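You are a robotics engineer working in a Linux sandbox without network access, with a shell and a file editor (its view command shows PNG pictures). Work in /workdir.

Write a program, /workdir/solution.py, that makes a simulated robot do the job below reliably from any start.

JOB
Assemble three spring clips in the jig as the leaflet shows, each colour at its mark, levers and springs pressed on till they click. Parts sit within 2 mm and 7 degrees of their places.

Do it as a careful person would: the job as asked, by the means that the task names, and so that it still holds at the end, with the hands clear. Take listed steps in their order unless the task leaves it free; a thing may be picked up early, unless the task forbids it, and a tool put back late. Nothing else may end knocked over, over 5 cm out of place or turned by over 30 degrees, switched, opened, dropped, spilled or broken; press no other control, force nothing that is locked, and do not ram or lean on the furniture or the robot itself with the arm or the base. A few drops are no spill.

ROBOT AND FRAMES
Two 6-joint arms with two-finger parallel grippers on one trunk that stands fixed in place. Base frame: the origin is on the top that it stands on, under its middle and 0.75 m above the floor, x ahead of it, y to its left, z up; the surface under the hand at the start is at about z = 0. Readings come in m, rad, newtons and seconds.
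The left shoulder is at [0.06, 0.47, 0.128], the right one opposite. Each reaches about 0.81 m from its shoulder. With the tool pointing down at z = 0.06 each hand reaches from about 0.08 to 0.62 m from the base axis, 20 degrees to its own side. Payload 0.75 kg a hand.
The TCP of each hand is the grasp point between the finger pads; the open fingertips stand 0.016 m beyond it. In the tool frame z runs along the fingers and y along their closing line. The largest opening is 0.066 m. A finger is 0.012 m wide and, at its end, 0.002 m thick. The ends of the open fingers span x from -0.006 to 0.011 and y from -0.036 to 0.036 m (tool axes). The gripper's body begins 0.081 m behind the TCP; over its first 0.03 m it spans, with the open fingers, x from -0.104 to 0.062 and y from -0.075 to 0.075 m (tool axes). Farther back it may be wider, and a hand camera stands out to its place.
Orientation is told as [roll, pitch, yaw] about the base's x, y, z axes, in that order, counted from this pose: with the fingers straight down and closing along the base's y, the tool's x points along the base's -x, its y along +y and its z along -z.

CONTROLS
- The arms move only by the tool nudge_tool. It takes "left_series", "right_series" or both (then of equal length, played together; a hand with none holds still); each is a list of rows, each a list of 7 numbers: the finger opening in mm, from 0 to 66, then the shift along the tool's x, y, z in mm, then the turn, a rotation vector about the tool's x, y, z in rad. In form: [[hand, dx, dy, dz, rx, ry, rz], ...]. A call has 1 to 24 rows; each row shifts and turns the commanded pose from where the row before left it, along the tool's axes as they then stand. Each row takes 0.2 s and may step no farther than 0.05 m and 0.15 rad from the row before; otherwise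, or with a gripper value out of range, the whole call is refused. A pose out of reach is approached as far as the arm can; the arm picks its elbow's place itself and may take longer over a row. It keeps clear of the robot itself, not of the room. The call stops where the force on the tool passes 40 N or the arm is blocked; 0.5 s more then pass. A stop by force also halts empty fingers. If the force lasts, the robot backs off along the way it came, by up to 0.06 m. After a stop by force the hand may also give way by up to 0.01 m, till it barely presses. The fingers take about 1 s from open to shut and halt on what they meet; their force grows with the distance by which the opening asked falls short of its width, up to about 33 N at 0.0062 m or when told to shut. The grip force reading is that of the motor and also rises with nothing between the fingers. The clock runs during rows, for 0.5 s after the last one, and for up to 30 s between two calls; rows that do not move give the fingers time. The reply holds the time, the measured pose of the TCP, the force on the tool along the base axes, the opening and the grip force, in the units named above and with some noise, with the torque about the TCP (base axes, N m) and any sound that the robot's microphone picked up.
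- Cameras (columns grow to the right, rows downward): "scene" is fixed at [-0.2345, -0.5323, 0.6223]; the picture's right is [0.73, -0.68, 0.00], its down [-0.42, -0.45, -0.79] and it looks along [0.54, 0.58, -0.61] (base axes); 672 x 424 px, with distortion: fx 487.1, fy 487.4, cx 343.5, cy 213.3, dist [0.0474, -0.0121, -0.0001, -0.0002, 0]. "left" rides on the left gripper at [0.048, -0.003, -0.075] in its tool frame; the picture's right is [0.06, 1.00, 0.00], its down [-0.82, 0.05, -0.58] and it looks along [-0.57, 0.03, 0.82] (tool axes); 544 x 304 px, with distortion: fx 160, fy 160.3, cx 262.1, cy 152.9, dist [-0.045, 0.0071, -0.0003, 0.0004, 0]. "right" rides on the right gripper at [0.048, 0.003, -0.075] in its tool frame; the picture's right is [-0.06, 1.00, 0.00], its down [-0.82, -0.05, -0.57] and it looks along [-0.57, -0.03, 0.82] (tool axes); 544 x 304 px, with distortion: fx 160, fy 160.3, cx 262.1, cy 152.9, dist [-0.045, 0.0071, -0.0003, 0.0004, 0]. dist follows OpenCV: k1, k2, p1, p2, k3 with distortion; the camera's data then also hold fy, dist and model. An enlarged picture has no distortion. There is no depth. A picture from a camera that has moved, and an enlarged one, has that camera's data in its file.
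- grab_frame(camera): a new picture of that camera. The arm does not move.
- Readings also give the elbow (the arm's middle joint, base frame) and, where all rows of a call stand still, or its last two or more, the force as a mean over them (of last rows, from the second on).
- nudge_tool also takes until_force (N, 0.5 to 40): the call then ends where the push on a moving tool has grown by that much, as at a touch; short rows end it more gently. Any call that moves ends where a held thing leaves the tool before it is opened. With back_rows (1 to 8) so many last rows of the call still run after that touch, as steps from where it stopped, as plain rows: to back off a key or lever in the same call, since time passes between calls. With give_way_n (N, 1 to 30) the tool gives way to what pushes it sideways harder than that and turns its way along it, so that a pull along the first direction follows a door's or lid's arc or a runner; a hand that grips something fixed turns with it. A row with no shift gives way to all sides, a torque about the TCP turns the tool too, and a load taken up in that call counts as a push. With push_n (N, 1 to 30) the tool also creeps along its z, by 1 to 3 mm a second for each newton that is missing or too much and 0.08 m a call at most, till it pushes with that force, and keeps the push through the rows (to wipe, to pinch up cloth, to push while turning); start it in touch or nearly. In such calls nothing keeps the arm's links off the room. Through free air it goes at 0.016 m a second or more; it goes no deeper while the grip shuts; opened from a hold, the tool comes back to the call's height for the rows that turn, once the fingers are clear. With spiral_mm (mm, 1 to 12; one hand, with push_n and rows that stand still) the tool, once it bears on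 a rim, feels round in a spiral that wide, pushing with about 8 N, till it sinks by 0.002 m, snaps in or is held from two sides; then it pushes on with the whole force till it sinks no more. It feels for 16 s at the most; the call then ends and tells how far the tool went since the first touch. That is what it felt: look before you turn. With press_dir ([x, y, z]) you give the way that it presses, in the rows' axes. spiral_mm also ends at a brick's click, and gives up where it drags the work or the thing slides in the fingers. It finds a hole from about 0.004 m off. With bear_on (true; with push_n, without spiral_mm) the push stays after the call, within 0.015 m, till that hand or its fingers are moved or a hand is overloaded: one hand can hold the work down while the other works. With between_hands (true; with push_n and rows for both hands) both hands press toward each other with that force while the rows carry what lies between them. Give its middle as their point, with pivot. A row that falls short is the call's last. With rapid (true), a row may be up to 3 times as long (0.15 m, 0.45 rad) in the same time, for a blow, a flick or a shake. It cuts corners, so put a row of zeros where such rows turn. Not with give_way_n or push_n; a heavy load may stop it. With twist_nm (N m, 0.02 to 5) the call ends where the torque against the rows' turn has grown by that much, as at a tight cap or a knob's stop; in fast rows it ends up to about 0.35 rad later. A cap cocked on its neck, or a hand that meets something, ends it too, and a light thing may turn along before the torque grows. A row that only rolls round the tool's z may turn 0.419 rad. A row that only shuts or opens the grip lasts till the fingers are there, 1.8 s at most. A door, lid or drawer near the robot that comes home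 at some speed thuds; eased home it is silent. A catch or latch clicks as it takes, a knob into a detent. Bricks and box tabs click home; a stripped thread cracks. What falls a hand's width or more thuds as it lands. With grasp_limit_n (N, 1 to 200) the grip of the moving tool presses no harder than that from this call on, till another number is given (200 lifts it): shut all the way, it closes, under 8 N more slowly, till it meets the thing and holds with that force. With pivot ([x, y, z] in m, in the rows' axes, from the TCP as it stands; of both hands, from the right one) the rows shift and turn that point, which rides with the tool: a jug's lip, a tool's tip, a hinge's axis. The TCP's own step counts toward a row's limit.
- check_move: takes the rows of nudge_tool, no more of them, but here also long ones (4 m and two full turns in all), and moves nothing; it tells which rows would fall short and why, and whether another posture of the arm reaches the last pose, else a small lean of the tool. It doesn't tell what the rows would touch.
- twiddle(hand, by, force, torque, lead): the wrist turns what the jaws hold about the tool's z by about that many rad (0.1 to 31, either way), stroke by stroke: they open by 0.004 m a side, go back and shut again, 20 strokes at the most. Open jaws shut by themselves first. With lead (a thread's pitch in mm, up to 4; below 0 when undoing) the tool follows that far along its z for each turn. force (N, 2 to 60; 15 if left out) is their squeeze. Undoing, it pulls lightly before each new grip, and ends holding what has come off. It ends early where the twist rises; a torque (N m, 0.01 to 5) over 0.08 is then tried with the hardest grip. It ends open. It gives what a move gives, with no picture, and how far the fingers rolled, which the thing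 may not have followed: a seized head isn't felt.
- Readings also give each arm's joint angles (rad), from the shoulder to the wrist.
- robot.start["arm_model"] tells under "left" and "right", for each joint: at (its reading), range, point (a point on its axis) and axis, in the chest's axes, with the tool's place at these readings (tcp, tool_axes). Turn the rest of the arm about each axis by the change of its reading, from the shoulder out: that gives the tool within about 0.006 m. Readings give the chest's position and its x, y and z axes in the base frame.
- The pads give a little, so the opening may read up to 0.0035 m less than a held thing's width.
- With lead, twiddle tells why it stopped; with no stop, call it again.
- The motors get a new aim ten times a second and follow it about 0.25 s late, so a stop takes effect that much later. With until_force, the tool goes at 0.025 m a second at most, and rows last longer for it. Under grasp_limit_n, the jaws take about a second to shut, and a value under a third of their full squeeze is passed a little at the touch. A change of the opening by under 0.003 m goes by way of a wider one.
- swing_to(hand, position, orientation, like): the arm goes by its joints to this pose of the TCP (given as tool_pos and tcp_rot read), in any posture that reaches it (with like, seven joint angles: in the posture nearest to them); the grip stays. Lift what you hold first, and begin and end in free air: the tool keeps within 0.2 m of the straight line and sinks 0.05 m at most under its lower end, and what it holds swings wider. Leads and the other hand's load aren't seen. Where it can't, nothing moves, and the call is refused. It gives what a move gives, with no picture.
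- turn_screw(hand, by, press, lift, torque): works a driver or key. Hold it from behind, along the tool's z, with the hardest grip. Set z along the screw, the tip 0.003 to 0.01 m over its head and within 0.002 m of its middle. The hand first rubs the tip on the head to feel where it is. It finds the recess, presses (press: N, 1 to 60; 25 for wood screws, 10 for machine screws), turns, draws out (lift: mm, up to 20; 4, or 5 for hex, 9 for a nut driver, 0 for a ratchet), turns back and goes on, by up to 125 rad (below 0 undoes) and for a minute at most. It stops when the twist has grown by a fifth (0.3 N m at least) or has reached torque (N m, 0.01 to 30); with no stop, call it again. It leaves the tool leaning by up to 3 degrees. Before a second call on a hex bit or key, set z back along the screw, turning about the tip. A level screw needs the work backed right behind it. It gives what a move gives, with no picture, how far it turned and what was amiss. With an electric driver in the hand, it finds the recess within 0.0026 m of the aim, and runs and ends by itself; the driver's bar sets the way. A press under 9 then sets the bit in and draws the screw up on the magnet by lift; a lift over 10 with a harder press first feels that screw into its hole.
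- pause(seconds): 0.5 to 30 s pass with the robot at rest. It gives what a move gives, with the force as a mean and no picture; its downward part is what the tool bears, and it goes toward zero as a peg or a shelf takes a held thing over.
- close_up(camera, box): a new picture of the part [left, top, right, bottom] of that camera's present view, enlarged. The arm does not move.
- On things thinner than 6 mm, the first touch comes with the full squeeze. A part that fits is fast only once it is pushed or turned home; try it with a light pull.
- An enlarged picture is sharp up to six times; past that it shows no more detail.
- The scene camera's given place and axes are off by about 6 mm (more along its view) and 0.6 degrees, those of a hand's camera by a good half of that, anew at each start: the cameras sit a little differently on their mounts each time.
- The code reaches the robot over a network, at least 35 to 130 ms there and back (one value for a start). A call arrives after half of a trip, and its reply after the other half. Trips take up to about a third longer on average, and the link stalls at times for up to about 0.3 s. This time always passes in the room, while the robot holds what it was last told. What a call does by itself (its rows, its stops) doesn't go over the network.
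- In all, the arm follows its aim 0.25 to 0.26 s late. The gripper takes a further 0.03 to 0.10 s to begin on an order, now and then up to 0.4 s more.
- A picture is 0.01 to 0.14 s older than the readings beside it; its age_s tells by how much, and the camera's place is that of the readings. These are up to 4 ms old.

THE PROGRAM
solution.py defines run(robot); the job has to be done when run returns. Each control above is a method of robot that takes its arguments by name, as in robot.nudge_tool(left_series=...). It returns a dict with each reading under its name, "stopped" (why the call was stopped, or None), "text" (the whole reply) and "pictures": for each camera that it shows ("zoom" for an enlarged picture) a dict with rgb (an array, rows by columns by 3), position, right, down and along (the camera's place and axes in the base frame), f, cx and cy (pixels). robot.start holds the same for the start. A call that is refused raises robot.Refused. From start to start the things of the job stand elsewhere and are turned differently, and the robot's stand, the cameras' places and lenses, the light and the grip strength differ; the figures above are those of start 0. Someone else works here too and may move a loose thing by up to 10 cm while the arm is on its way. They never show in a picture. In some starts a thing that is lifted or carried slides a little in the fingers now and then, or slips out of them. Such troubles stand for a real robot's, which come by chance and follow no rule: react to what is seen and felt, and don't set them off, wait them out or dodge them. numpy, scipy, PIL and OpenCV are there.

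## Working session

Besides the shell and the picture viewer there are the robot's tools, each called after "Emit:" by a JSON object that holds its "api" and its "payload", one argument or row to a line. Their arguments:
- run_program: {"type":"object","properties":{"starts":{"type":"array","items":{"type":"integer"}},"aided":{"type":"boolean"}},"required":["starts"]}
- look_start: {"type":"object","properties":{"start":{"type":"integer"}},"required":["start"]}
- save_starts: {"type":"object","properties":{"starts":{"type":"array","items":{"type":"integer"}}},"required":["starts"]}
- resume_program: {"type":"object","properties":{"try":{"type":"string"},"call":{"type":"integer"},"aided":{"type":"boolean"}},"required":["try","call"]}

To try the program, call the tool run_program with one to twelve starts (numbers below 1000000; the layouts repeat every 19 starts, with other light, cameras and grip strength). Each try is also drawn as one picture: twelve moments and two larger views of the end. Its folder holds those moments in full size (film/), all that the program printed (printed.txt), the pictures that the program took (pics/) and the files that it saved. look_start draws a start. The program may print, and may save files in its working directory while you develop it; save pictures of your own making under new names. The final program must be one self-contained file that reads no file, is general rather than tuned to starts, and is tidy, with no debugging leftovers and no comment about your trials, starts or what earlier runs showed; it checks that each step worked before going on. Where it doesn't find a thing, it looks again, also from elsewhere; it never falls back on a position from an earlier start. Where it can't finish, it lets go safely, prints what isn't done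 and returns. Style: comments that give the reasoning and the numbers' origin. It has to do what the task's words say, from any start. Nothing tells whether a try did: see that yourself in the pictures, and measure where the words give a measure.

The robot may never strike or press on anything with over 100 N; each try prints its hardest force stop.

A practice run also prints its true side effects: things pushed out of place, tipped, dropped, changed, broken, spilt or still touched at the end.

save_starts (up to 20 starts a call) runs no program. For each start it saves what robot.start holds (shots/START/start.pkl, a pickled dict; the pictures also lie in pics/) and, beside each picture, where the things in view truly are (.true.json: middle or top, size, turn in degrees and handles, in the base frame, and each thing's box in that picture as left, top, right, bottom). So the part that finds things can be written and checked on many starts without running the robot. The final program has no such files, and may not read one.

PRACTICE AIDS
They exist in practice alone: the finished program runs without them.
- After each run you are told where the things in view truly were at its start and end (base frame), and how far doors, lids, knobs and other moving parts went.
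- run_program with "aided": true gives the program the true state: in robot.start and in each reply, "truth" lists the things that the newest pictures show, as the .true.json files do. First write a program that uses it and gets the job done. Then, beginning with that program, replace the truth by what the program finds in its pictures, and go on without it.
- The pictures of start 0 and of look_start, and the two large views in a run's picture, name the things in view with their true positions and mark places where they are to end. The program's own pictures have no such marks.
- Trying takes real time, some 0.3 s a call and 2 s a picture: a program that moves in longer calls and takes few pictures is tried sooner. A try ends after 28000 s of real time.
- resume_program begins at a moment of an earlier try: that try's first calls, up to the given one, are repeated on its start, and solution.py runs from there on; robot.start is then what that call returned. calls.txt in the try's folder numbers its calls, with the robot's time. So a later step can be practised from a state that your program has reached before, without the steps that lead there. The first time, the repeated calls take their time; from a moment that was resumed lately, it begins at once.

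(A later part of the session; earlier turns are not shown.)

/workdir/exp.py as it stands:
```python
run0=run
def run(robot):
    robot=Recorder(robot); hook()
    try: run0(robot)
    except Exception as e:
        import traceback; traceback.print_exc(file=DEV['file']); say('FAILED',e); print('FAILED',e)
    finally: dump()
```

```bash
cd /workdir; ls; wc -l src/*; cat build.sh
```

```text
__pycache__
an1.py
an10.py
an2.py
an3.py
an4.py
an5.py
an6.py
an7.py
an8.py
an9.py
both.py
build.sh
cases.py
dev.py
devlib.py
ed.py
exp.py
exp2.py
exp_drop.py
gaps.py
getsurv.py
jigfit.pkl
lib.py
m_base.py
m_fing.py
m_jig.py
m_lever.py
m_spr.py
mont.py
moved.py
mv.py
pics
plot.py
q.py
runs
shots
showcall.py
solution.py
src
src_v1
src_v2
src_v3
src_v4
src_v5
start0
t_cam.py
t_cam2.py
t_fing.py
t_fric.py
t_fric2.py
t_fric3.py
t_hunt.py
t_ins.py
t_ins2.py
t_jig.py
t_lay.py
t_leaf.py
t_leaf2.py
t_push.py
t_q.py
t_rec.py
t_same.py
t_sat.py
t_set.py
t_sight.py
t_spr.py
t_st.py
t_surv.py
t_tilt.py
t_y.py
tri.sh
v
vt.py
   81 src/10_geometry.py
  156 src/20_shapes.py
  169 src/30_vision.py
  340 src/40_hand.py
  186 src/50_survey.py
  616 src/60_job.py
 1548 total
#!/bin/bash
# ./build.sh          -> clean solution.py ;  ./build.sh exp.py -> library + dev hooks + experiment
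cd /workdir
if [ -z "$1" ]; then cat src/*.py > solution.py; else cat src/*.py dev.py "$@" > solution.py; fi
cat src/*.py dev.py > lib.py
python3 -m py_compile solution.py
```

```bash
cd /workdir; cat src/40_hand.py
```

```text
# ---------------------------------------------------------------------------------------- hands

# Friction, for each joint from shoulder to wrist, as measured with small steps. A joint slides
# when its aim leads it by enough, by LEAST_SLIDE or more, and stops its drag short of the aim. With
# a smaller lead it only creeps, by that lead in CREEP_TIME (s): slowly, but without jumps.
LEAST_SLIDE = np.array([1.8, 3.0, 3.5, 4.5, 4.5, 5.0]) * 1e-3
CREEP_TIME = np.array([18.0, 70.0, 12.0, 16.0, 16.0, 16.0])
SHOULDER = np.eye(6)[1]
STIFFNESS = 2.0   # N for each mm that the aim lies below what the hand presses on, as measured
JOINTS = [0, 1, 3, 4, 5, 6]   # of the seven joint readings the third is a blank
REACH = 580.0   # the arm's two links add up to 606 mm; nearly straight it steers badly
TWIST_LIMIT = np.radians(172)   # the last joint's range is 175 degrees either way


class Trouble(Exception):
    """A step did not work; it may be tried again."""


def camera_pose(picture):
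    """The stated axes are rounded; by way of a turn vector they come out square."""
    axes = np.c_[picture['right'], picture['down'], picture['along']]
    return frame(turn(turn_vector(axes)), 1000 * np.array(picture['position']))


class Hand:
    """One arm with its gripper and camera."""

    def __init__(self, robot, side):
        self.robot, self.side = robot, side
        model = robot.start['arm_model'][side]
        chest = 1000 * np.array(robot.start['chest position'])
        self.rest = np.array(model['at'])[JOINTS]
        self.pivots = 1000 * np.array(model['point'])[JOINTS] + chest
        self.axes = np.array(model['axis'])[JOINTS]
        self.home = frame(turn(turn_vector(np.transpose(model['tool_axes']))),
                          1000 * np.array(robot.start[side + '_tool_pos'])) @ TOOL_TO_HAND
        self.take(robot.start)
        self.aim = self.read
        self.astray = True   # whether the robot's own aim may differ from that one
        self.mount = inv(self.home) @ camera_pose(robot.start['pictures'][side])
        self.opening = 66.0
        self.clicked = False
        self.held = None   # the pose of what it holds, in the hand frame
        self.jig = None    # where the jig is by this arm's readings, as each arm errs differently
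        self.seen_from = None
        self.grey = None   # the table as this camera shows it
        self.slack = np.zeros(6)   # each joint's true angle less its reading
        self.slack_doubt = np.eye(6) * np.radians(2.5) ** 2   # adds up to the stated 2 to 6 degrees

    def ask(self, control, **arguments):
        """Use one of the robot's controls; a refusal is a trouble like any other."""
        try:
            return getattr(self.robot, control)(**arguments)
        except self.robot.Refused as refusal:
            self.aim, self.astray = self.read, True
            raise Trouble(f'{control} was refused for the {self.side} hand') from refusal

    # Knowing where it is

    def take(self, reply):
        """Take over the readings of a reply."""
        def reading(name):
            return np.array(reply[f'{self.side}_{name}'])

        self.gap = 1000 * float(reading('finger_gap'))
        # Angles come in steps of 0.1 degree, which is coarse beside the joints' friction, but the
        # position is good to 0.1 mm. Least squares over all of them halves the angles' error.
        step = np.radians(0.1)
        joints = np.round(reading('joint angles')[JOINTS] / step) * step
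        pose, self.jacobian = self.forward(joints)
        position = 1000 * reading('tool_pos')
        rotation = Rotation.from_euler('xyz', reading('tcp_rot')).as_matrix()
        doubt = np.array([0.12, 0.12, 0.12, 6e-4, 6e-4, 6e-4])
        effect = self.jacobian / doubt[:, None]
        miss = difference(frame(rotation, position - 16 * pose[:3, 2]), pose) / doubt
        self.joints = joints + np.linalg.solve(effect.T @ effect + np.eye(6) / 5e-4 ** 2,
                                               effect.T @ miss)
        self.read = frame(self.forward(self.joints)[0][:3, :3], position) @ flat(z=-16)

    def forward(self, joints):
        """The hand's pose at these angles, and its shift and turn for a turn of each joint."""
        link, axes, pivots = np.eye(4), [], []
        for axis, pivot, angle in zip(self.axes, self.pivots, joints - self.rest):
            axes.append(link[:3, :3] @ axis)
            pivots.append(put(link, pivot))
            link = link @ frame(turn(axis * angle), pivot - turn(axis * angle) @ pivot)
        pose = link @ self.home
        return pose, np.c_[np.cross(axes, pose[:3, 3] - pivots), axes].T

    @property
    def holding(self):
        return self.held is not None and self.gap > 5   # no part is that thin where it is held

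    @property
    def lean(self):
        """The turn from the hand's orientation as read to its true one."""
        return self.jacobian[3:] @ self.slack

    @property
    def pose(self):
        """The position as read, with the true orientation."""
        return displaced(self.read, np.r_[0, 0, 0, self.lean])

    def as_read(self, pose):
        return displaced(pose, np.r_[0, 0, 0, -self.lean])

    def learn_slack(self, effect, error, doubt):
        """One step of a Kalman filter: the slack's effect on the lean was found wrong by error."""
        self.slack_doubt += np.eye(6) * np.radians(0.3) ** 2   # it changes with the posture
        gain = self.slack_doubt @ effect.T @ inv(effect @ self.slack_doubt @ effect.T
                                                 + np.eye(len(error)) * doubt ** 2)
        self.slack = self.slack + gain @ error
        self.slack_doubt -= gain @ effect @ self.slack_doubt

    def learn_tilt(self, level_thing):
        """Learn from a thing in view that is known to lie level."""
        up = (self.pose @ level_thing)[:3, 2]
        self.learn_slack(self.jacobian[3:5], np.cross(up, [0, 0, 1])[:2], np.radians(0.4))

    def learn_jig(self, jig):
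        """Renew the jig's pose. As it is fixed, a seeming shift of it across the way that the
        hand has come shows that the hand's heading is wrong."""
        self.learn_tilt(jig)
        if self.seen_from is not None:
            way = self.read[:3, 3] - self.seen_from
            length = norm(way[:2])
            if length > 40:
                error = np.cross(way, (self.pose @ jig - self.jig)[:3, 3])[2] / length ** 2
                # Positions are good to about 1 mm, and to 2 % of the way and of the height.
                doubt = (1 + 0.02 * (norm(way) + abs(way[2]) + abs(jig[2, 3]))) / length
                self.learn_slack(self.jacobian[5:], np.array([error]), doubt)
        self.jig, self.seen_from = self.pose @ jig, self.read[:3, 3]

    # Moving

    def restart(self):
        """Rise a little by the joints. After that the robot's aim is known exactly."""
        aim = raised(self.read, 5)
        with contextlib.suppress(Trouble):
            self.take(self.ask(
                'swing_to', hand=self.side, position=(put(aim, (0, 0, 16)) / 1000).tolist(),
                orientation=Rotation.from_matrix(aim[:3, :3]).as_euler('xyz').tolist(),
                like=np.insert(self.joints, 2, 0).tolist()))
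            self.aim, self.astray = aim, False

    def rows(self, aims, longest=1.0):
        """The rows that lead the aim through these poses (as read), and where they leave it.

        Each stays a little under the limits of 50 mm and 0.15 rad, times `longest`.
        """
        rows, aim = [], self.aim @ inv(TOOL_TO_HAND)
        for goal in aims:
            goal = goal @ inv(TOOL_TO_HAND)
            way = difference(goal, aim) / longest
            for left in range(int(max(norm(way[:3]) / 45, norm(way[3:]) / 0.14)) + 1, 0, -1):
                step = difference(inv(aim) @ goal, np.eye(4)) / left
                # Rounded as the robot rounds them, so that its aim and this one stay the same.
                shift, swivel = step[:3].round(1), step[3:].round(4)
                rows.append([float(self.opening), *shift.tolist(), *swivel.tolist()])
                aim = aim @ frame(turn(swivel), shift)
        return rows, aim @ TOOL_TO_HAND

    def send(self, aims):
        """Play these aims, in calls of 24 rows at most, and listen for a click."""
        rows, self.aim = self.rows(aims)
        for first in range(0, len(rows), 24):
            reply = self.ask('nudge_tool', **{self.side + '_series': rows[first:first + 24]})
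            self.take(reply)
            self.clicked |= 'snap' in reply.get('heard', '') or 'click' in reply.get('heard', '')
            if reply['stopped'] or 'out of reach' in reply['text']:
                self.aim, self.astray = self.read, True   # either leaves the aim near the hand
                raise Trouble(f'the {self.side} hand was held up')

    @staticmethod
    def sag(jacobian):
        """The lead that just bears the arm's weight; it grows with the lever, as measured."""
        return jacobian[2] * [0, 5e-5, 1.7e-5, 0, 0, 0] - 3e-3 * SHOULDER

    @staticmethod
    def drag(jacobian):
        """The lag that friction adds, as measured; the shoulder's grows with its load."""
        return np.array([1.5, 6.3 + 0.035 * abs(jacobian[2, 1]), 5.5, 2.0, 2.0, 2.5]) * 1e-3

    def led(self, lead):
        """The aim that leads the joints by so much."""
        return displaced(self.read, self.jacobian @ (lead + self.sag(self.jacobian)))

    def bearing(self, point):
        """The point's direction from the shoulder, seen from above."""
        return np.arctan2(*(point - self.pivots[0])[1::-1])

    def stretch(self, pose):
        """From the shoulder to the wrist, which is 216 mm behind the fingertips."""
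        return norm(put(pose, (0, 0, 216)) - self.pivots[1])

    def leaning(self, pose):
        """The pose, leant towards the shoulder about the fingertips as far as the reach asks."""
        axis = turn([0, 0, self.bearing(pose[:3, 3])]) @ [0, -0.02, 0]
        for _ in range(45):
            if self.stretch(self.as_read(pose)) > REACH:
                pose = displaced(pose, np.r_[0, 0, 0, axis])
        return pose

    def twist(self, pose):
        """The last joint's angle, but for its sign, with the fingers down at this pose."""
        return wrap(yaw_of(pose) - self.bearing(pose[:3, 3]))

    def feasible(self, pose):
        """The nearest pose that the arm's reach and the last joint's range allow."""
        twist = self.twist(self.as_read(pose))
        return self.leaning(pose @ flat(yaw=np.clip(twist, -TWIST_LIMIT, TWIST_LIMIT) - twist))

    def line(self, start, goal):
        """Poses along a straight line, with the wrist turning the way that its range allows."""
        twists = [self.twist(start), self.twist(goal)]
        leans = [turn_vector(pose[:3, :3] @ levelled(pose)[:3, :3].T) for pose in (start, goal)]
        count = int(max(norm(goal[:3, 3] - start[:3, 3]) / 25, abs(twists[1] - twists[0]) / 0.1,
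                        norm(leans[1] - leans[0]) / 0.05)) + 1
        poses = []
        for share in np.linspace(0, 1, count + 1)[1:]:
            mix = np.array([1 - share, share])
            point = mix @ [start[:3, 3], goal[:3, 3]]
            poses.append(displaced(flat(*point, self.bearing(point) + mix @ twists),
                                   np.r_[0, 0, 0, mix @ leans]))
        return poses

    def path(self, goals):
        """Closely spaced poses from here by way of these goals."""
        poses = [self.pose]
        for goal in goals:
            poses += self.line(poses[-1], goal)
        return poses[1:]

    def clear(self, *goals):
        """Whether the hand keeps clear of the robot's own body by way of these poses."""
        poses = self.path(goals)
        poses = poses[::-1][::len(poses) // 20 + 1][::-1]   # few enough for a call, with the last
        rows, _ = self.rows(map(self.as_read, poses), longest=10)
        return 'body' not in self.ask('check_move', **{self.side + '_series': rows})['text']

    def move(self, *goals):
        """Go through free air by way of these poses, with each joint led by its sag and drag."""
        joints, aims = self.joints, []
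        for pose in self.path(goals):
            before = joints
            for _ in range(3):   # Newton's method, from the angles of the row before
                at, jacobian = self.forward(joints)
                aim = displaced(pose, np.r_[0, 0, 0, -jacobian[3:] @ self.slack])
                joints = joints + np.clip(np.linalg.solve(jacobian, difference(aim, at)), -0.2, 0.2)
            direction = np.clip((joints - before) / LEAST_SLIDE, -1, 1)
            lead = self.sag(jacobian) + direction * self.drag(jacobian)
            aims.append(displaced(aim, jacobian @ lead))
        self.send(aims + aims[-1:])

    def settle(self, pose, limits):
        """Bring the fingertips to a nearby pose, within these limits along its x, y and the arc.

        Each new aim reaches the joints with a fresh error of about 1 mm, so this tries till the
        readings say that it is there, and returns whether it got there.
        """
        self.take(self.ask('pause', seconds=0.5))   # it has crept since the last reading
        goal = self.as_read(pose)
        limits = np.r_[limits, [0.012 + min(limits) / 100] * 3]   # and about 1 degree of turn
        scale = np.kron(np.eye(2), inv(np.c_[pose[:3, :2], self.arc()])) / limits[:, None]
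        for _ in range(25):
            miss, drag = difference(goal, self.read), self.drag(self.jacobian)
            if abs(scale @ miss).max() < 1:
                return True
            need = np.linalg.solve(self.jacobian, miss)
            # How many calls of creeping (2.3 s each) would each joint need? The small penalty
            # shares the work out among them. Where four calls will not do, the joints must slide.
            effect = scale @ self.jacobian * drag * 2.3 / CREEP_TIME
            calls = lsq_linear(np.r_[effect, 0.02 * np.eye(6)], np.r_[scale @ miss, np.zeros(6)],
                               bounds=(-4, 4)).x
            if abs(scale @ miss - effect @ calls).max() < 0.6 or (abs(need) < LEAST_SLIDE).all():
                lead, rows = 0.9 * drag * np.clip(calls / max(abs(calls).max() / 2, 1), -1, 1), 9
            else:
                lead, rows = np.where(abs(need) > LEAST_SLIDE, need + np.sign(need) * drag, 0), 2
            self.send([self.led(lead)] * rows)
        return False

    def arc(self):
        """The way that the fingertips go for each mm down when the shoulder alone turns."""
        return self.jacobian[:3, 1] / -self.jacobian[2, 1]

    def sinking(self, depth):
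        """The aim that lowers by the shoulder alone: the other joints stay stuck."""
        return self.led(SHOULDER * (self.drag(self.jacobian) + depth / abs(self.jacobian[2, 1])))

    def sink(self, depth):
        self.send([self.sinking(depth)] * 2)

    def press(self, depth, force):
        """Sink by depth, and push harder step by step, till a click or this force."""
        aims = [self.sinking(depth + extra) for extra in np.arange(0, force / STIFFNESS + 1, 2)]
        with contextlib.suppress(Trouble):   # a stop on force only ends it early
            for aim in aims:
                if not self.clicked:
                    self.send([aim] * 2)
        self.relax()

    def relax(self):
        """Take the lead off the joints, so that none presses or slides on."""
        self.send([self.led(0)])

    def grip(self, opening):
        """Open or shut the fingers where they are."""
        rows = 2 + int(abs(opening - self.gap) / 13)   # the fingers make 13 mm in a row's time
        self.opening = opening
        self.send([self.aim] * rows)

    # Seeing

    def look(self, point, zoom):
        """An enlarged picture round a point of the hand frame."""
        ray = put(inv(self.mount), point)
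        size = np.array([544, 304])   # the hand cameras' format and lens, as stated
        half = size / zoom / 2
        middle = np.clip(160 * ray[:2] / ray[2] + [262, 153], half, size - half)
        corners = np.round(np.r_[middle - half, middle + half]).astype(int)
        reply = self.ask('close_up', camera=self.side, box=corners.tolist())
        return View(reply['pictures']['zoom'], self.mount)

    def fingers(self):
        """The fingers as they hide things in a picture."""
        return finger_shape(self.gap, 0.4).solid()

    def calibrate(self):
        """Find where the camera truly sits from how the fingers show; returns whether they did."""
        self.grip(40)
        view, shape = self.look((0, 0, 8), 4), finger_shape(self.gap)
        guesses = view.hunt(shape, [flat(z=z) for z in (0, -3, 3, -6, 6, -9, 9, -12, 12)], 16)
        fits = [view.fit(shape, guess, (4, 4, 4, 0.005, 0.005, 0.005), radii=(8, 6, 4, 3, 2, 2))
                for guess in guesses[:3]]
        pose, quality = best_of(fits)
        if quality > GOOD:
            self.mount = inv(pose) @ self.mount
        return quality > GOOD
```

```bash
cd /workdir; cat src/60_job.py
```

```text
# ---------------------------------------------------------------------------------------- parts

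ASKEW = 0.06   # a level part seems tilted by 0.025 at most, once the arm's lean is known


@dataclass(eq=False)
class Part:
    name: str
    shape: Shape
    tones: tuple        # what its top may look like
    probes: list        # points on its top
    chance: float       # how readily its edges match by chance among other edges
    length: float
    width: float        # between the fingers
    grasp: np.ndarray   # the hand's pose in the part's frame
    leeway: tuple       # how far it may slide along x and z before the fingers are in the way
    seat: np.ndarray    # its pose in the frame of what it is put on
    entry: float        # how far above its seat it first meets what guides it
    play: np.ndarray    # how far off along x and y it may be there
    zoom: float         # of close looks at it
    turns: tuple = (0,)   # turns about z that leave it looking the same

    def hold(self, quarters, pitch):
        """The hand's pose in the part's frame, turned by quarters and pitched from the usual."""
        level = flat(z=self.grasp[2, 3], yaw=quarters * np.pi / 2) if quarters else self.grasp
        return level @ frame(turn([0, pitch, 0]))

    def shows(self, view, pose, grey):
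        """Whether the picture has its colour there. Glare bleaches a lever; steel mirrors one."""
        saturation = 0.15 if self.shape is LEVER else 0.3
        return tone(view.colour_at(put(pose, self.probes)), grey, saturation) in self.tones

    def resting(self, pose):
        """The pose as seen where it lies askew, and else the level one, which is truer."""
        return pose if tilt_of(pose) > ASKEW and self.shape is not SPRING else levelled(pose)

    def started(self, place):
        """Whether at this pose from its seat it is 1.5 mm or more into what guides it."""
        return (place[2, 3] < self.entry - 1.5 and (abs(place[:2, 3]) < self.play + 1).all()
                and tilt_of(place) < 0.15 and abs(yaw_of(place)) < 0.15)


# Seats, entries and plays follow from the shapes. The base goes between the nest's tabs, and is
# held at its posts, over the nest's waist.
BASE_PART = Part(
    'base', BASE, tones=('pale',), probes=[(x, 0, 2.6) for x in (-20, -12, -3, 4, 9)], chance=0.7,
    length=50, width=22.4, grasp=flat(x=-5.5, z=0.6), leeway=(5.5, 3),
    seat=flat(), entry=4.7, play=np.array([2.0, 2.0]), zoom=3.5)
# The lever's notches go over the posts. It is held at them, so that it does not tip when pressed.
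LEVER_PARTS = {colour: Part(
    colour + ' lever', LEVER, tones=(colour,), probes=[(x, 0, 3.6) for x in (-16, -8, 0, 5, 10)],
    chance=0.9, length=36, width=27.8, grasp=flat(x=-0.5, z=0.4), leeway=(9, 3),
    seat=flat(x=-4.35, z=5.4), entry=5.9, play=np.array([1.1, 0.45]), zoom=4) for colour in HUES}
# The spring's legs go through the slots. It is held by its shoulders, and off its middle, so that
# the fingers miss the posts.
SPRING_PART = Part(
    'spring', SPRING, tones=('pale', 'dark'),
    probes=[(x, y, 10.3) for x in (-2, 0, 2) for y in (-3.3, 3.3)], chance=1.5,
    length=7.7, width=12.6, grasp=flat(x=-3, z=5), leeway=(2, 2.5),
    seat=flat(x=-8.42, z=-4.9), entry=8.5, play=np.array([0.8, 0.8]), zoom=5, turns=(0, np.pi))


# ------------------------------------------------------------------------------------------ job

# Quarter turns and pitch of the hand on a part, the handiest first. Pitched by more than 0.5, the
# gripper's motor would come down to the height of the jig.
GRASPS = [(0, 0), (0, 0.1), (0, -0.1), (0, 0.2), (0, -0.2), (1, 0), (-1, 0), (0, 0.4), (0, -0.4),
          (1, 0.3), (-1, 0.3), (0, 0.5), (0, -0.6)]
TRAVEL = 58.0   # height of the fingertips on the way: a finished clip in the jig reaches 38 mm
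ATTEMPTS = 8    # with one part, before it is given up


class Job:
    """What is known of the table, and the steps of the work. One hand works at a time."""

    def __init__(self, robot):
        self.hands = [Hand(robot, side) for side in ('left', 'right')]
        self.working = None   # the hand that is not parked
        self.seen = []        # what may be loose parts, as (name, x, y)
        self.strays = []      # where parts may have fallen, likewise
        self.surveys = 0
        self.leaflet = None   # as far as it is near the part now to be picked up
        self.troubles = []    # with the part now in hand
        self.colours = None   # of the marks, nest by nest
        self.fitted = [[], [], []]   # for each nest its parts, with their poses in the jig's frame

    # Getting about

    @staticmethod
    def spot(hand, x, y, z, pitch=0.0):
        """A pose on the hand's own side."""
        return hand.leaning(frame(turn([0, -pitch, 0]), (x, np.sign(hand.pivots[0, 1]) * y, z)))

    def route(self, hand, goal):
        """Up, over and down; straight away from the leaflet at first, and to it at last."""
        height = max(TRAVEL, hand.pose[2, 3], goal[2, 3])
        ends = []
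        for pose in (hand.pose, goal):
            high = raised(pose, height - pose[2, 3])
            stops = [pose, high, self.leaflet.backed(high) if self.leaflet else high]
            ends.append([hand.leaning(stop) for before, stop in zip(stops, stops[1:])
                         if norm(stop - before) > 10])
        return ends[0] + ends[1][::-1] + [goal]

    def travel(self, hand, goal):
        """Go there, with the other hand out of the way."""
        if self.working not in (None, hand):
            self.park(self.working)
        self.working = hand
        if hand.astray:
            hand.restart()
        hand.move(*self.route(hand, goal))

    def park(self, hand):
        self.travel(hand, self.spot(hand, 220, 280, 225))
        self.working = None

    @staticmethod
    def stretch_at(hand, k):
        return hand.stretch(raised(hand.jig @ NESTS[k] @ flat(x=-8), 15))

    def server(self, k):
        """The hand that reaches nest k most easily."""
        return min(self.hands, key=lambda hand: self.stretch_at(hand, k))

    def serves(self, hand, part, k):
        """Whether the hand steers finely enough at nest k. A base, with its play, asks least."""
        limit = REACH if part is BASE_PART else REACH - 30
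        return hand is self.server(k) or self.stretch_at(hand, k) < limit

    def in_turn(self):
        """Both hands, the one that is already out first."""
        return sorted(self.hands, key=lambda hand: hand is not self.working)

    # Finding things

    def glance(self, hand, pose):
        """Note what shows in a wide picture from this pose high up."""
        hand.opening = 66
        self.travel(hand, pose)
        view = hand.look((-48, 0, -300), 2)   # straight below the camera
        seen = sightings(view, hand)
        found = jig_in(view, hand, seen)
        if found and not any(self.fitted):
            hand.learn_jig(found[0])
            self.colours = found[1]
        self.seen += seen

    def survey(self):
        """Look over all that the hands reach, each time from other places."""
        self.seen = list(self.strays)   # what lies on the jig or on a part does not show from afar
        dx, dy = [(0, 0), (-25, -50), (-10, 70)][self.surveys % 3]
        self.surveys += 1
        for hand in self.in_turn():
            for x, y, pitch in ((170, 120, 0), (290, 150, 0), (370, 170, 0.3)):
                self.glance(hand, self.spot(hand, x + dx, y + dy, 230, pitch))

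    def orient(self, hand):
        """Look at the jig from 90 mm. That teaches the arm how it leans before it comes close."""
        k = min(range(3), key=lambda k: self.stretch_at(hand, k))
        self.travel(hand, hand.leaning(raised(hand.jig @ NESTS[k], 90)))
        view = hand.look(put(inv(hand.pose) @ hand.jig @ NESTS[k], (-8, 0, 0)), 2)
        with contextlib.suppress(Trouble):   # the look before each joint is the one that must work
            self.see_jig(hand, view, k, hand.fingers(), 40)

    def on_jig(self, place):
        return (abs(put(inv(self.server(1).jig), (*place, 0))[:2] + (6, 0)) < (50, 112)).all()

    def strayed(self, part, place):
        """Whether such a part may have fallen there."""
        return any(name == part.name and norm(at - place) < 30 for name, *at in self.strays)

    def candidates(self, part, k):
        """Where such a part may lie: what was sighted twice first, then the handiest for nest k.

        For half of the attempts one that has fallen comes before all, as it may be in the way.
        """
        places = np.reshape([place for name, *place in self.seen if name == part.name], (-1, 2))
        ranked = []
        for place in places:
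            near = places[norm(places - place, axis=1) < 18]
            stray = self.strayed(part, place)
            if stray or not self.on_jig(place):
                urgent = stray and 0 < len(self.troubles) <= ATTEMPTS / 2
                rank = (not urgent, len(near) < 2, norm(place - self.server(k).pivots[0, :2]))
                ranked.append((rank, near.mean(axis=0)))
        return [place for _, place in sorted(ranked, key=lambda entry: entry[0])]

    def forget(self, place, radius):
        self.seen = [entry for entry in self.seen if norm(entry[1:] - place) > radius]

    def picker(self, part, place, k):
        """The hand to pick up a part there, if one reaches it; a lean of 16 degrees adds 60 mm.

        One that also serves nest k saves a relay, which is worth a lean of 5 degrees.
        """
        def cost(hand):
            return (max(stretch[hand] - REACH, 0) - 20 * self.serves(hand, part, k)
                    + max(stretch[hand], self.stretch_at(hand, k)) / 25)

        stretch = {hand: hand.stretch(flat(*place, 15)) for hand in self.hands}
        able = [hand for hand in self.hands if stretch[hand] < REACH + 60]
        return min(able, key=cost, default=None)

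    def locate(self, part, k):
        """A hand, and the pose at which it sees a loose part for nest k."""
        for fresh in (False, True, True):
            if fresh:
                self.survey()
            while self.candidates(part, k):
                place = self.candidates(part, k)[0]
                self.forget(place, 20)
                hand = self.picker(part, place, k)
                pose = self.identify(hand, part, place) if hand else None
                if pose is not None:
                    return hand, pose
        raise Trouble(f'no {part.name} is to be seen')

    def identify(self, hand, part, place):
        """The pose of the part near this place, whichever way it is turned, or None."""
        hand.opening = 66
        # A far sighting may be one of the leaflet's drawings: look from high up and short of it.
        short = np.clip(place[0] - 250, 0, 60)
        self.travel(hand, hand.leaning(flat(place[0] - short, place[1], 95 + 1.5 * short)))
        view = hand.look(put(inv(hand.pose), (*place, 10)), 3.5 + short / 35)
        heights, tilts = (2, 15), [(0, 0)]   # level, on the table or on a parts board's rib
        if self.strayed(part, place):
            heights += (28,)
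            if part is not SPRING_PART:
                tilts += [(0.4, 0), (-0.4, 0), (0, 0.4), (0, -0.4)]
        fits = []
        for tilt in tilts:
            guesses = [inv(hand.pose) @ flat(*place, z, yaw) @ frame(turn([*tilt, 0]))
                       for z in heights
                       for yaw in np.arange(0, 2 * np.pi / len(part.turns), np.radians(10))]
            fits.append(view.find(part.shape, guesses, 28, (5, 5, 8, 0.03, 0.03, 0.2),
                                  hand.fingers()))
        seen, quality = best_of(fits)
        pose = hand.pose @ seen
        loose = all(norm((hand.jig @ at - pose)[:2, 3]) > 10
                    for nest in self.fitted for other, at in nest if other is part)
        # Among many edges, as on the leaflet's drawings, much of any shape matches.
        sure = quality > FAIR + part.chance * clutter(view, hand, part.shape, seen)
        return part.resting(pose) if loose and sure and part.shows(view, seen, hand.grey) else None

    @staticmethod
    def refind(hand, part, pose, reach):
        """The pose of a part that lies within `reach` of where it was seen before."""
        view = hand.look(put(inv(hand.pose) @ pose, (0, 0, 3)), part.zoom if reach < 8 else 3.5)
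        guesses = [inv(hand.pose) @ pose @ flat(z=z, yaw=yaw)
                   for z in (0, -reach / 2, reach / 2) for yaw in (0, -0.08, 0.08)]
        tilt = 0.005 if part is SPRING_PART else 0.03   # a spring is too small to show its tilt
        seen, quality = view.find(part.shape, guesses, reach, (3, 3, 4, tilt, tilt, 0.1),
                                  hand.fingers())
        if quality < FAIR:
            raise Trouble(f'the {part.name} is no longer where it was')
        if part is not SPRING_PART and tilt_of(hand.pose @ seen) < ASKEW:
            hand.learn_tilt(seen)
        return part.resting(hand.pose @ seen)

    # Handling

    def choose_grasp(self, hand, part, pose):
        """The part's pose and the turn and pitch of a grasp that clears the leaflet and the robot.

        The margin from the shoulder is for the errors of sight and aim; it grows with each trouble.
        """
        def depth(option):
            goal = hand.feasible(option[0] @ part.hold(*option[1:]))
            return self.leaflet.depth(goal) if self.leaflet else 0

        view = hand.look(put(inv(hand.pose), pose[:3, 3]), 1.8)
        self.leaflet = leaflet_near(view, hand, pose[:2, 3])
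        # The gripper's motor stands out along its x: far out it had better face the robot, and
        # near by face away. Halfway out is about 330 mm.
        poses = sorted((pose @ flat(yaw=yaw) for yaw in part.turns),
                       key=lambda pose: pose[0, 0] * (pose[0, 3] - 330))
        inward = (hand.pivots[1] - pose[:3, 3]) * (1, 1, 0)
        margin = flat(*inward / norm(inward) * (6 + 2 * len(self.troubles)))
        for option in sorted(((pose, *grasp) for grasp in GRASPS for pose in poses), key=depth):
            goal = margin @ option[0] @ part.hold(*option[1:])
            if hand.clear(*self.route(hand, hand.feasible(raised(goal, 45))), hand.feasible(goal)):
                return option
        raise Trouble(f'the {part.name} lies too close to the robot')

    def approach(self, hand, part, pose, grasp):
        """Bring the open fingers round the part, by sight; returns its pose as last seen."""
        self.travel(hand, hand.feasible(pose @ raised(grasp, 30)))
        for _ in range(3):   # come down only from straight above, or a finger lands on the part
            pose = self.refind(hand, part, pose, 14)
            above = hand.feasible(pose @ raised(grasp, 26))
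            if norm((above - hand.pose)[:2, 3]) < 5:
                break
            hand.move(above)
        hand.move(*[hand.feasible(pose @ raised(grasp, height)) for height in (16, 8)])
        for reach in (5, 3, 3, 3, 3):
< truncated lines 297-315 >
... part, pose, grasp)
        hand.grip(0)
        if abs(hand.gap - width + 1) > 3:   # the pads give by about 1 mm
            self.let_go(hand, width)
            raise Trouble(f'the {part.name} was not caught right')
        # The pads have centred it and turned it square: only its pitch, x and z stay as they were.
        square = flat(yaw=quarters * np.pi / 2)
        held = inv(hand.pose) @ pose @ square
        held = frame(turn(turn_vector(held[:3, :3]) * (0, 1, 0)), held[:3, 3] * (1, 0, 1))
        hand.held = held @ inv(square)
        hand.move(hand.leaning(raised(hand.pose, 20)))

    @staticmethod
    def let_go(hand, width):
        """Open by 3 mm a side, for there is little room in the jig, and rise."""
        hand.grip(width + 6)
        if hand.gap < width + 4.5:   # the gripper may be 0.4 s late
            hand.grip(width + 6)
        if hand.gap < width + 4.5:   # the fingers bear on something from inside, and would lift it
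            hand.grip(max(hand.gap - 1, width + 0.8))
        hand.held = None
        hand.move(hand.leaning(raised(hand.pose, 22)))

    def set_down(self, hand, part):
        """Put the held part on a free spot of the table before the jig, where both hands reach."""
        def room(place):
            return min([60] + [norm(place[:2, 3] - at) for _, *at in self.seen])

        x, _, z = hand.jig[:3, 3]   # the jig's plate ends 52 mm before its middle
        place = max((flat(x - 105, y, z - NEST_FLOOR) for y in (0, 40, -40)), key=room)
        goal = hand.feasible(place @ inv(hand.held))
        self.travel(hand, raised(goal, 12))
        hand.settle(raised(goal, 5), (3, 3, 1.5))
        hand.clicked = False
        hand.press(5, 6)
        self.let_go(hand, hand.gap + 1)
        self.seen += [(part.name, *place[:2, 3])] * 2

    def fetch(self, part, k):
        """Returns a hand that holds the part the usual way and reaches nest k.

        A part that only the other hand reaches, or only an odd grasp, goes by way of the table.
        """
        for _ in range(3):
            hand, pose = self.locate(part, k)
            self.pick(hand, part, pose)
            if self.serves(hand, part, k) and norm(turn_vector(hand.held[:3, :3])) < 0.3:
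                return hand
            self.set_down(hand, part)
        raise Trouble(f'the {part.name} does not get to a hand that reaches its nest')

    # Joining

    def assembly(self, k, without=0):
        """The jig with what is in it, but for the last so many parts of nest k.

        The other nests' parts only hide things: with their play they would bend the fit.
        """
        return sum((part.shape.at(pose) if n == k else part.shape.at(pose).solid()
                    for n, nest in enumerate(self.fitted)
                    for part, pose in nest[:len(nest) - without * (n == k)]), JIG)

    def seat(self, part, k):
        """Where the next part of nest k belongs, in the jig's frame."""
        return (self.fitted[k][-1][1] if self.fitted[k] else NESTS[k]) @ part.seat

    def see_jig(self, hand, view, k, cover, reach):
        """Renew the jig's pose from a picture of nest k; returns it in the hand frame."""
        shape, spread = self.assembly(k), (4, 4, 4, 0.03, 0.03, 0.05)
        guess = inv(hand.pose) @ hand.jig
        jig, quality = view.fit(shape, guess, spread, cover)
        if reach > 8 or quality < GOOD:
            guesses = [guess @ NESTS[k] @ flat(z=z, yaw=yaw) @ inv(NESTS[k])
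                       for z in (0, -5, 5) for yaw in (0, -0.04, 0.04)]
            fits = [view.fit(shape, start, spread, cover, radii=(9, 7, 5, 4, 3, 2, 2))
                    for start in view.hunt(shape, guesses, reach, cover, grain=0.7)[:3]]
            jig, quality = view.fit(shape, best_of(fits + [(jig, quality)])[0], spread, cover)
        # From close by little shows but black edges on black; then the last pose vouches for it.
        if quality < (FAIR if reach > 8 else POOR):
            raise Trouble('the nest does not show as it should')
        hand.learn_jig(jig)
        return jig

    @staticmethod
    def see_held(hand, view, part):
        """Renew the held part's pose, for it may have slid, tipped or turned between the pads."""
        # The fingers hide a spring's legs, and without them its distance and tilt do not show.
        free = 0.0 if part is SPRING_PART else 1.0
        spread = (2, 1, 0.05 + 2 * free, 0.02, 0.005 + 0.1 * free, 0.1)
        fits = []
        for reach, tip, yaws in ((6, 0.1, (0,)), (14, 0.2, (0, -0.17, 0.17))):
            guesses = [hand.held @ frame(turn([0, pitch * free, yaw]), (0, 0, z * free))
                       for pitch in (0, -tip, tip) for yaw in yaws for z in (0, -2, 2)]
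            fits.append(view.find(part.shape, guesses, reach, spread, hand.fingers()))
            if fits[-1][1] > GOOD + 0.1:   # slid along its length, it would still match fairly
                break
        held, quality = best_of(fits)
        if quality < FAIR:
            raise Trouble(f'the {part.name} does not show in the fingers')
        hand.held = held
        if (abs(inv(held) - part.grasp)[[0, 2], 3] > part.leeway).any() or tilt_of(held) > 0.35:
            raise Trouble(f'the {part.name} has slid too far in the fingers')

    def sight(self, hand, part, k, reach):
        """One picture of the held part and its seat; returns the seat's pose in the hand frame."""
        if not hand.holding:
            raise Trouble(f'the {part.name} has slipped out')
        view = hand.look(put(hand.held, (-3, 0, -3)), part.zoom if reach < 8 else 2.6)
        self.see_held(hand, view, part)
        cover = hand.fingers() + part.shape.at(hand.held).solid()
        jig = self.see_jig(hand, view, k, cover, reach)
        if self.fitted[k]:   # what it goes on has some play in the nest
            below, pose = self.fitted[k][-1]
            cover += self.assembly(k, 1).at(jig).solid()
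            seen, quality = view.fit(below.shape, jig @ pose, (0.3, 0.3, 0.01, 1e-4, 1e-4, 0.01),
                                     cover, radii=(3, 3, 2, 2))
            if quality > GOOD:
                return seen @ part.seat
            if quality < POOR:
                raise Trouble(f'the {below.name} no longer sits in its nest')
        return jig @ self.seat(part, k)

    def insert(self, hand, part, k):
        """Put the held part into what guides it, as far as it goes in the fingers, and let go.

        It hovers 1.8 mm over the entry till it is in line, and then sinks to 3 mm under it. A joint
        that breaks loose on the way may shift it by more than the play: then it lands lightly on
        the rim, and is lifted for another go.
        """
        hand.clicked = False
        seated = hand.jig @ self.seat(part, k) @ inv(hand.held)
        self.travel(hand, hand.leaning(raised(seated, part.entry + 18)))
        stalls = 0
        for look in range(24):
            seat = self.sight(hand, part, k, 6 if look else 20)
            place = inv(seat) @ hand.held
            clearance = place[2, 3] - part.entry
            hover = flat(*-1.8 * hand.arc()) @ raised(hand.pose @ seat @ inv(hand.held), part.entry)
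            if hand.clicked or part.started(place):
                if part is not SPRING_PART:   # with a spring the fingers would meet the lever
                    hand.press(place[2, 3], 4 if part is BASE_PART else 20)
                self.let_go(hand, part.width)
                return
            if clearance < 0.7:
                hand.move(raised(hand.pose, 3 - clearance))
            elif clearance > 7 or abs(place[:2, 3]).max() > 3:
                hand.settle(raised(hover, 2), (1.2, 1.2, 1.5))
            elif hand.settle(hover, (*part.play / 2, 0.9)):
                hand.sink(4.8)
            elif stalls < 4:   # the joints are stuck off the mark: a small rise frees them
                stalls += 1
                hand.move(raised(hand.pose, 3))
            else:
                break
        raise Trouble(f'the {part.name} does not go in')

    def inspect(self, hand, part, k, reach=6):
        """From above nest k: the part's pose from its seat, or None if it has not started there."""
        hand.grip(50)
        seat = self.seat(part, k)
        jig = inv(hand.pose) @ hand.jig
        view = hand.look(put(jig @ seat, (0, 0, 3)), min(part.zoom, 4) if reach < 8 else 3)
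        jig = self.see_jig(hand, view, k, hand.fingers() + part.shape.at(jig @ seat).solid(), reach)
        guesses = [jig @ seat @ flat(z=z, yaw=yaw)
                   for z in np.arange(0, part.entry + 1, 1.5) for yaw in (0, -0.08, 0.08)]
        # A spring that stands high looks much like one shifted along x, which its slots rule out.
        shift, slide = (0, 0.2) if part is SPRING_PART else (3, 1)
        pose, quality = view.find(part.shape, guesses, shift, (slide, 1, 3, 0.1, 0.1, 0.05),
                                  hand.fingers() + self.assembly(k).at(jig).solid())
        place = inv(jig @ seat) @ pose
        there = quality > GOOD and part.shows(view, pose, hand.grey)
        return place if there and part.started(place) else None

    def push_home(self, hand, part, k, place):
        """Press on the part with the shut fingertips; a lever or a spring, till it clicks."""
        top = (hand.jig @ self.seat(part, k) @ levelled(place)
               @ (flat(z=SPRING_HEIGHT) if part is SPRING_PART else flat(x=-2, z=3.6)))
        hand.grip(3)   # a little apart, they straddle the ridge of a spring
        hand.move(raised(top, 6))
        if hand.settle(raised(top, 2.5), (1.0, 0.7, 1.0)):
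            # With the joints' friction, 26 N still reads under the 40 N at which the robot stops.
            hand.press(2.5 + place[2, 3], 8 if part is BASE_PART else 26)
        hand.move(hand.leaning(raised(hand.pose, 20)))

    def finish(self, hand, part, k, place):
        """Press a part that has started till it is home, and note it as fitted."""
        for pushes in itertools.count():
            if place is None:
                raise Trouble(f'the {part.name} is not in its place')
            # A click tells that it is home. A base makes none, and one may have gone unheard.
            level = -1.5 < place[2, 3] < 0.9 and tilt_of(place) < 0.05
            if hand.clicked or (level and (part is BASE_PART or pushes >= 3)):
                break
            if pushes == 5:
                raise Trouble(f'the {part.name} does not go home')
            self.push_home(hand, part, k, place)
            place = self.inspect(hand, part, k)
        self.fitted[k].append((part, self.seat(part, k) @ flat(*place[:2, 3], 0, yaw_of(place))))

    # The whole job

    def recover(self, part, k):
        """After a trouble: free the hand and see how things stand, first of all in the nest."""
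        hand = self.working
        where = hand.pose[:2, 3]
        hand.move(hand.leaning(raised(hand.pose, 15)))
        if hand.holding:
            self.set_down(hand, part)
            self.orient(hand)
            return
        if hand.held is not None or self.on_jig(where):
            # Most likely it lies right below, but the hand stops 0.25 s, or 30 mm, after a slip.
            self.strays += [(part.name, *where + offset) for offset in
                            ((0, 0), (0, 0), (35, 0), (-35, 0), (0, 35), (0, -35))]
        hand.held = None
        hand.opening = 50
        server = hand if self.serves(hand, part, k) else self.server(k)
        self.orient(server)
        seated = server.jig @ self.seat(part, k) @ part.grasp
        self.travel(server, server.leaning(raised(seated, 26)))
        place = self.inspect(server, part, k, 20)
        if place is not None:
            self.finish(server, part, k, place)
            return
        self.forget(where, 120)   # someone may have moved it by up to 100 mm
        self.seen += [stray for stray in self.strays if stray not in self.seen]
        for side in (-30, 30):
            self.glance(hand, hand.leaning(flat(min(where[0] + 40, 390), where[1] + side, 210)))

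    def fit(self, part, k):
        """Get the part home in nest k, starting again from what is seen after each trouble."""
        count, self.troubles = len(self.fitted[k]), []
        for hand in self.hands:
            hand.clicked = False
        while len(self.troubles) < ATTEMPTS:
            try:
                if self.troubles:
                    self.recover(part, k)
                if len(self.fitted[k]) == count:
                    hand = self.fetch(part, k)
                    self.insert(hand, part, k)
                    self.finish(hand, part, k, self.inspect(hand, part, k))
                return
            except Trouble as trouble:
                self.troubles.append(trouble)
        raise self.troubles[-1]

    def prepare(self):
        """Calibrate the hand cameras, and find the jig and the parts."""
        for hand in self.hands:
            self.park(hand)
            for x in (180, 260, 140, None):   # other ground behind the fingers for each look
                if hand.calibrate():
                    break
                if x is None:
                    raise Trouble(f'the {hand.side} camera does not show the fingers')
                hand.move(self.spot(hand, x, 230, 225))
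        while self.colours is None:
            if self.surveys == 3:
                raise Trouble('the jig is not to be seen')
            self.survey()
        for hand, other in (self.hands, self.hands[::-1]):
            if hand.jig is None:
                hand.jig = other.jig
        for hand in self.in_turn():
            self.orient(hand)

    def work(self):
        """Follow the leaflet as far as it goes; returns what is not done."""
        undone = []
        for stage in range(3):
            for k in (0, 2, 1):   # the outer nests first: they have the least choice of hand
                part = [BASE_PART, LEVER_PARTS[self.colours[k]], SPRING_PART][stage]
                try:
                    if len(self.fitted[k]) < stage:
                        raise Trouble('what it goes on is missing')
                    self.fit(part, k)
                except Trouble as trouble:
                    undone.append(f'the {part.name} at the {self.colours[k]} mark ({trouble})')
                    self.free(part)
        return undone

    def free(self, part):
        """Empty the working hand, on the table if it can get there."""
        hand = self.working
        for _ in range(3):
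            with contextlib.suppress(Trouble):
                if hand and hand.holding:
                    self.set_down(hand, part)


def run(robot):
    job = Job(robot)
    try:
        job.prepare()
        undone = job.work()
    except Trouble as trouble:
        undone = [f'all three clips ({trouble})']
    if job.working:
        with contextlib.suppress(Trouble):
            job.park(job.working)
    print('Not done: ' + '; '.join(undone) if undone else 'All three clips are assembled.')
```

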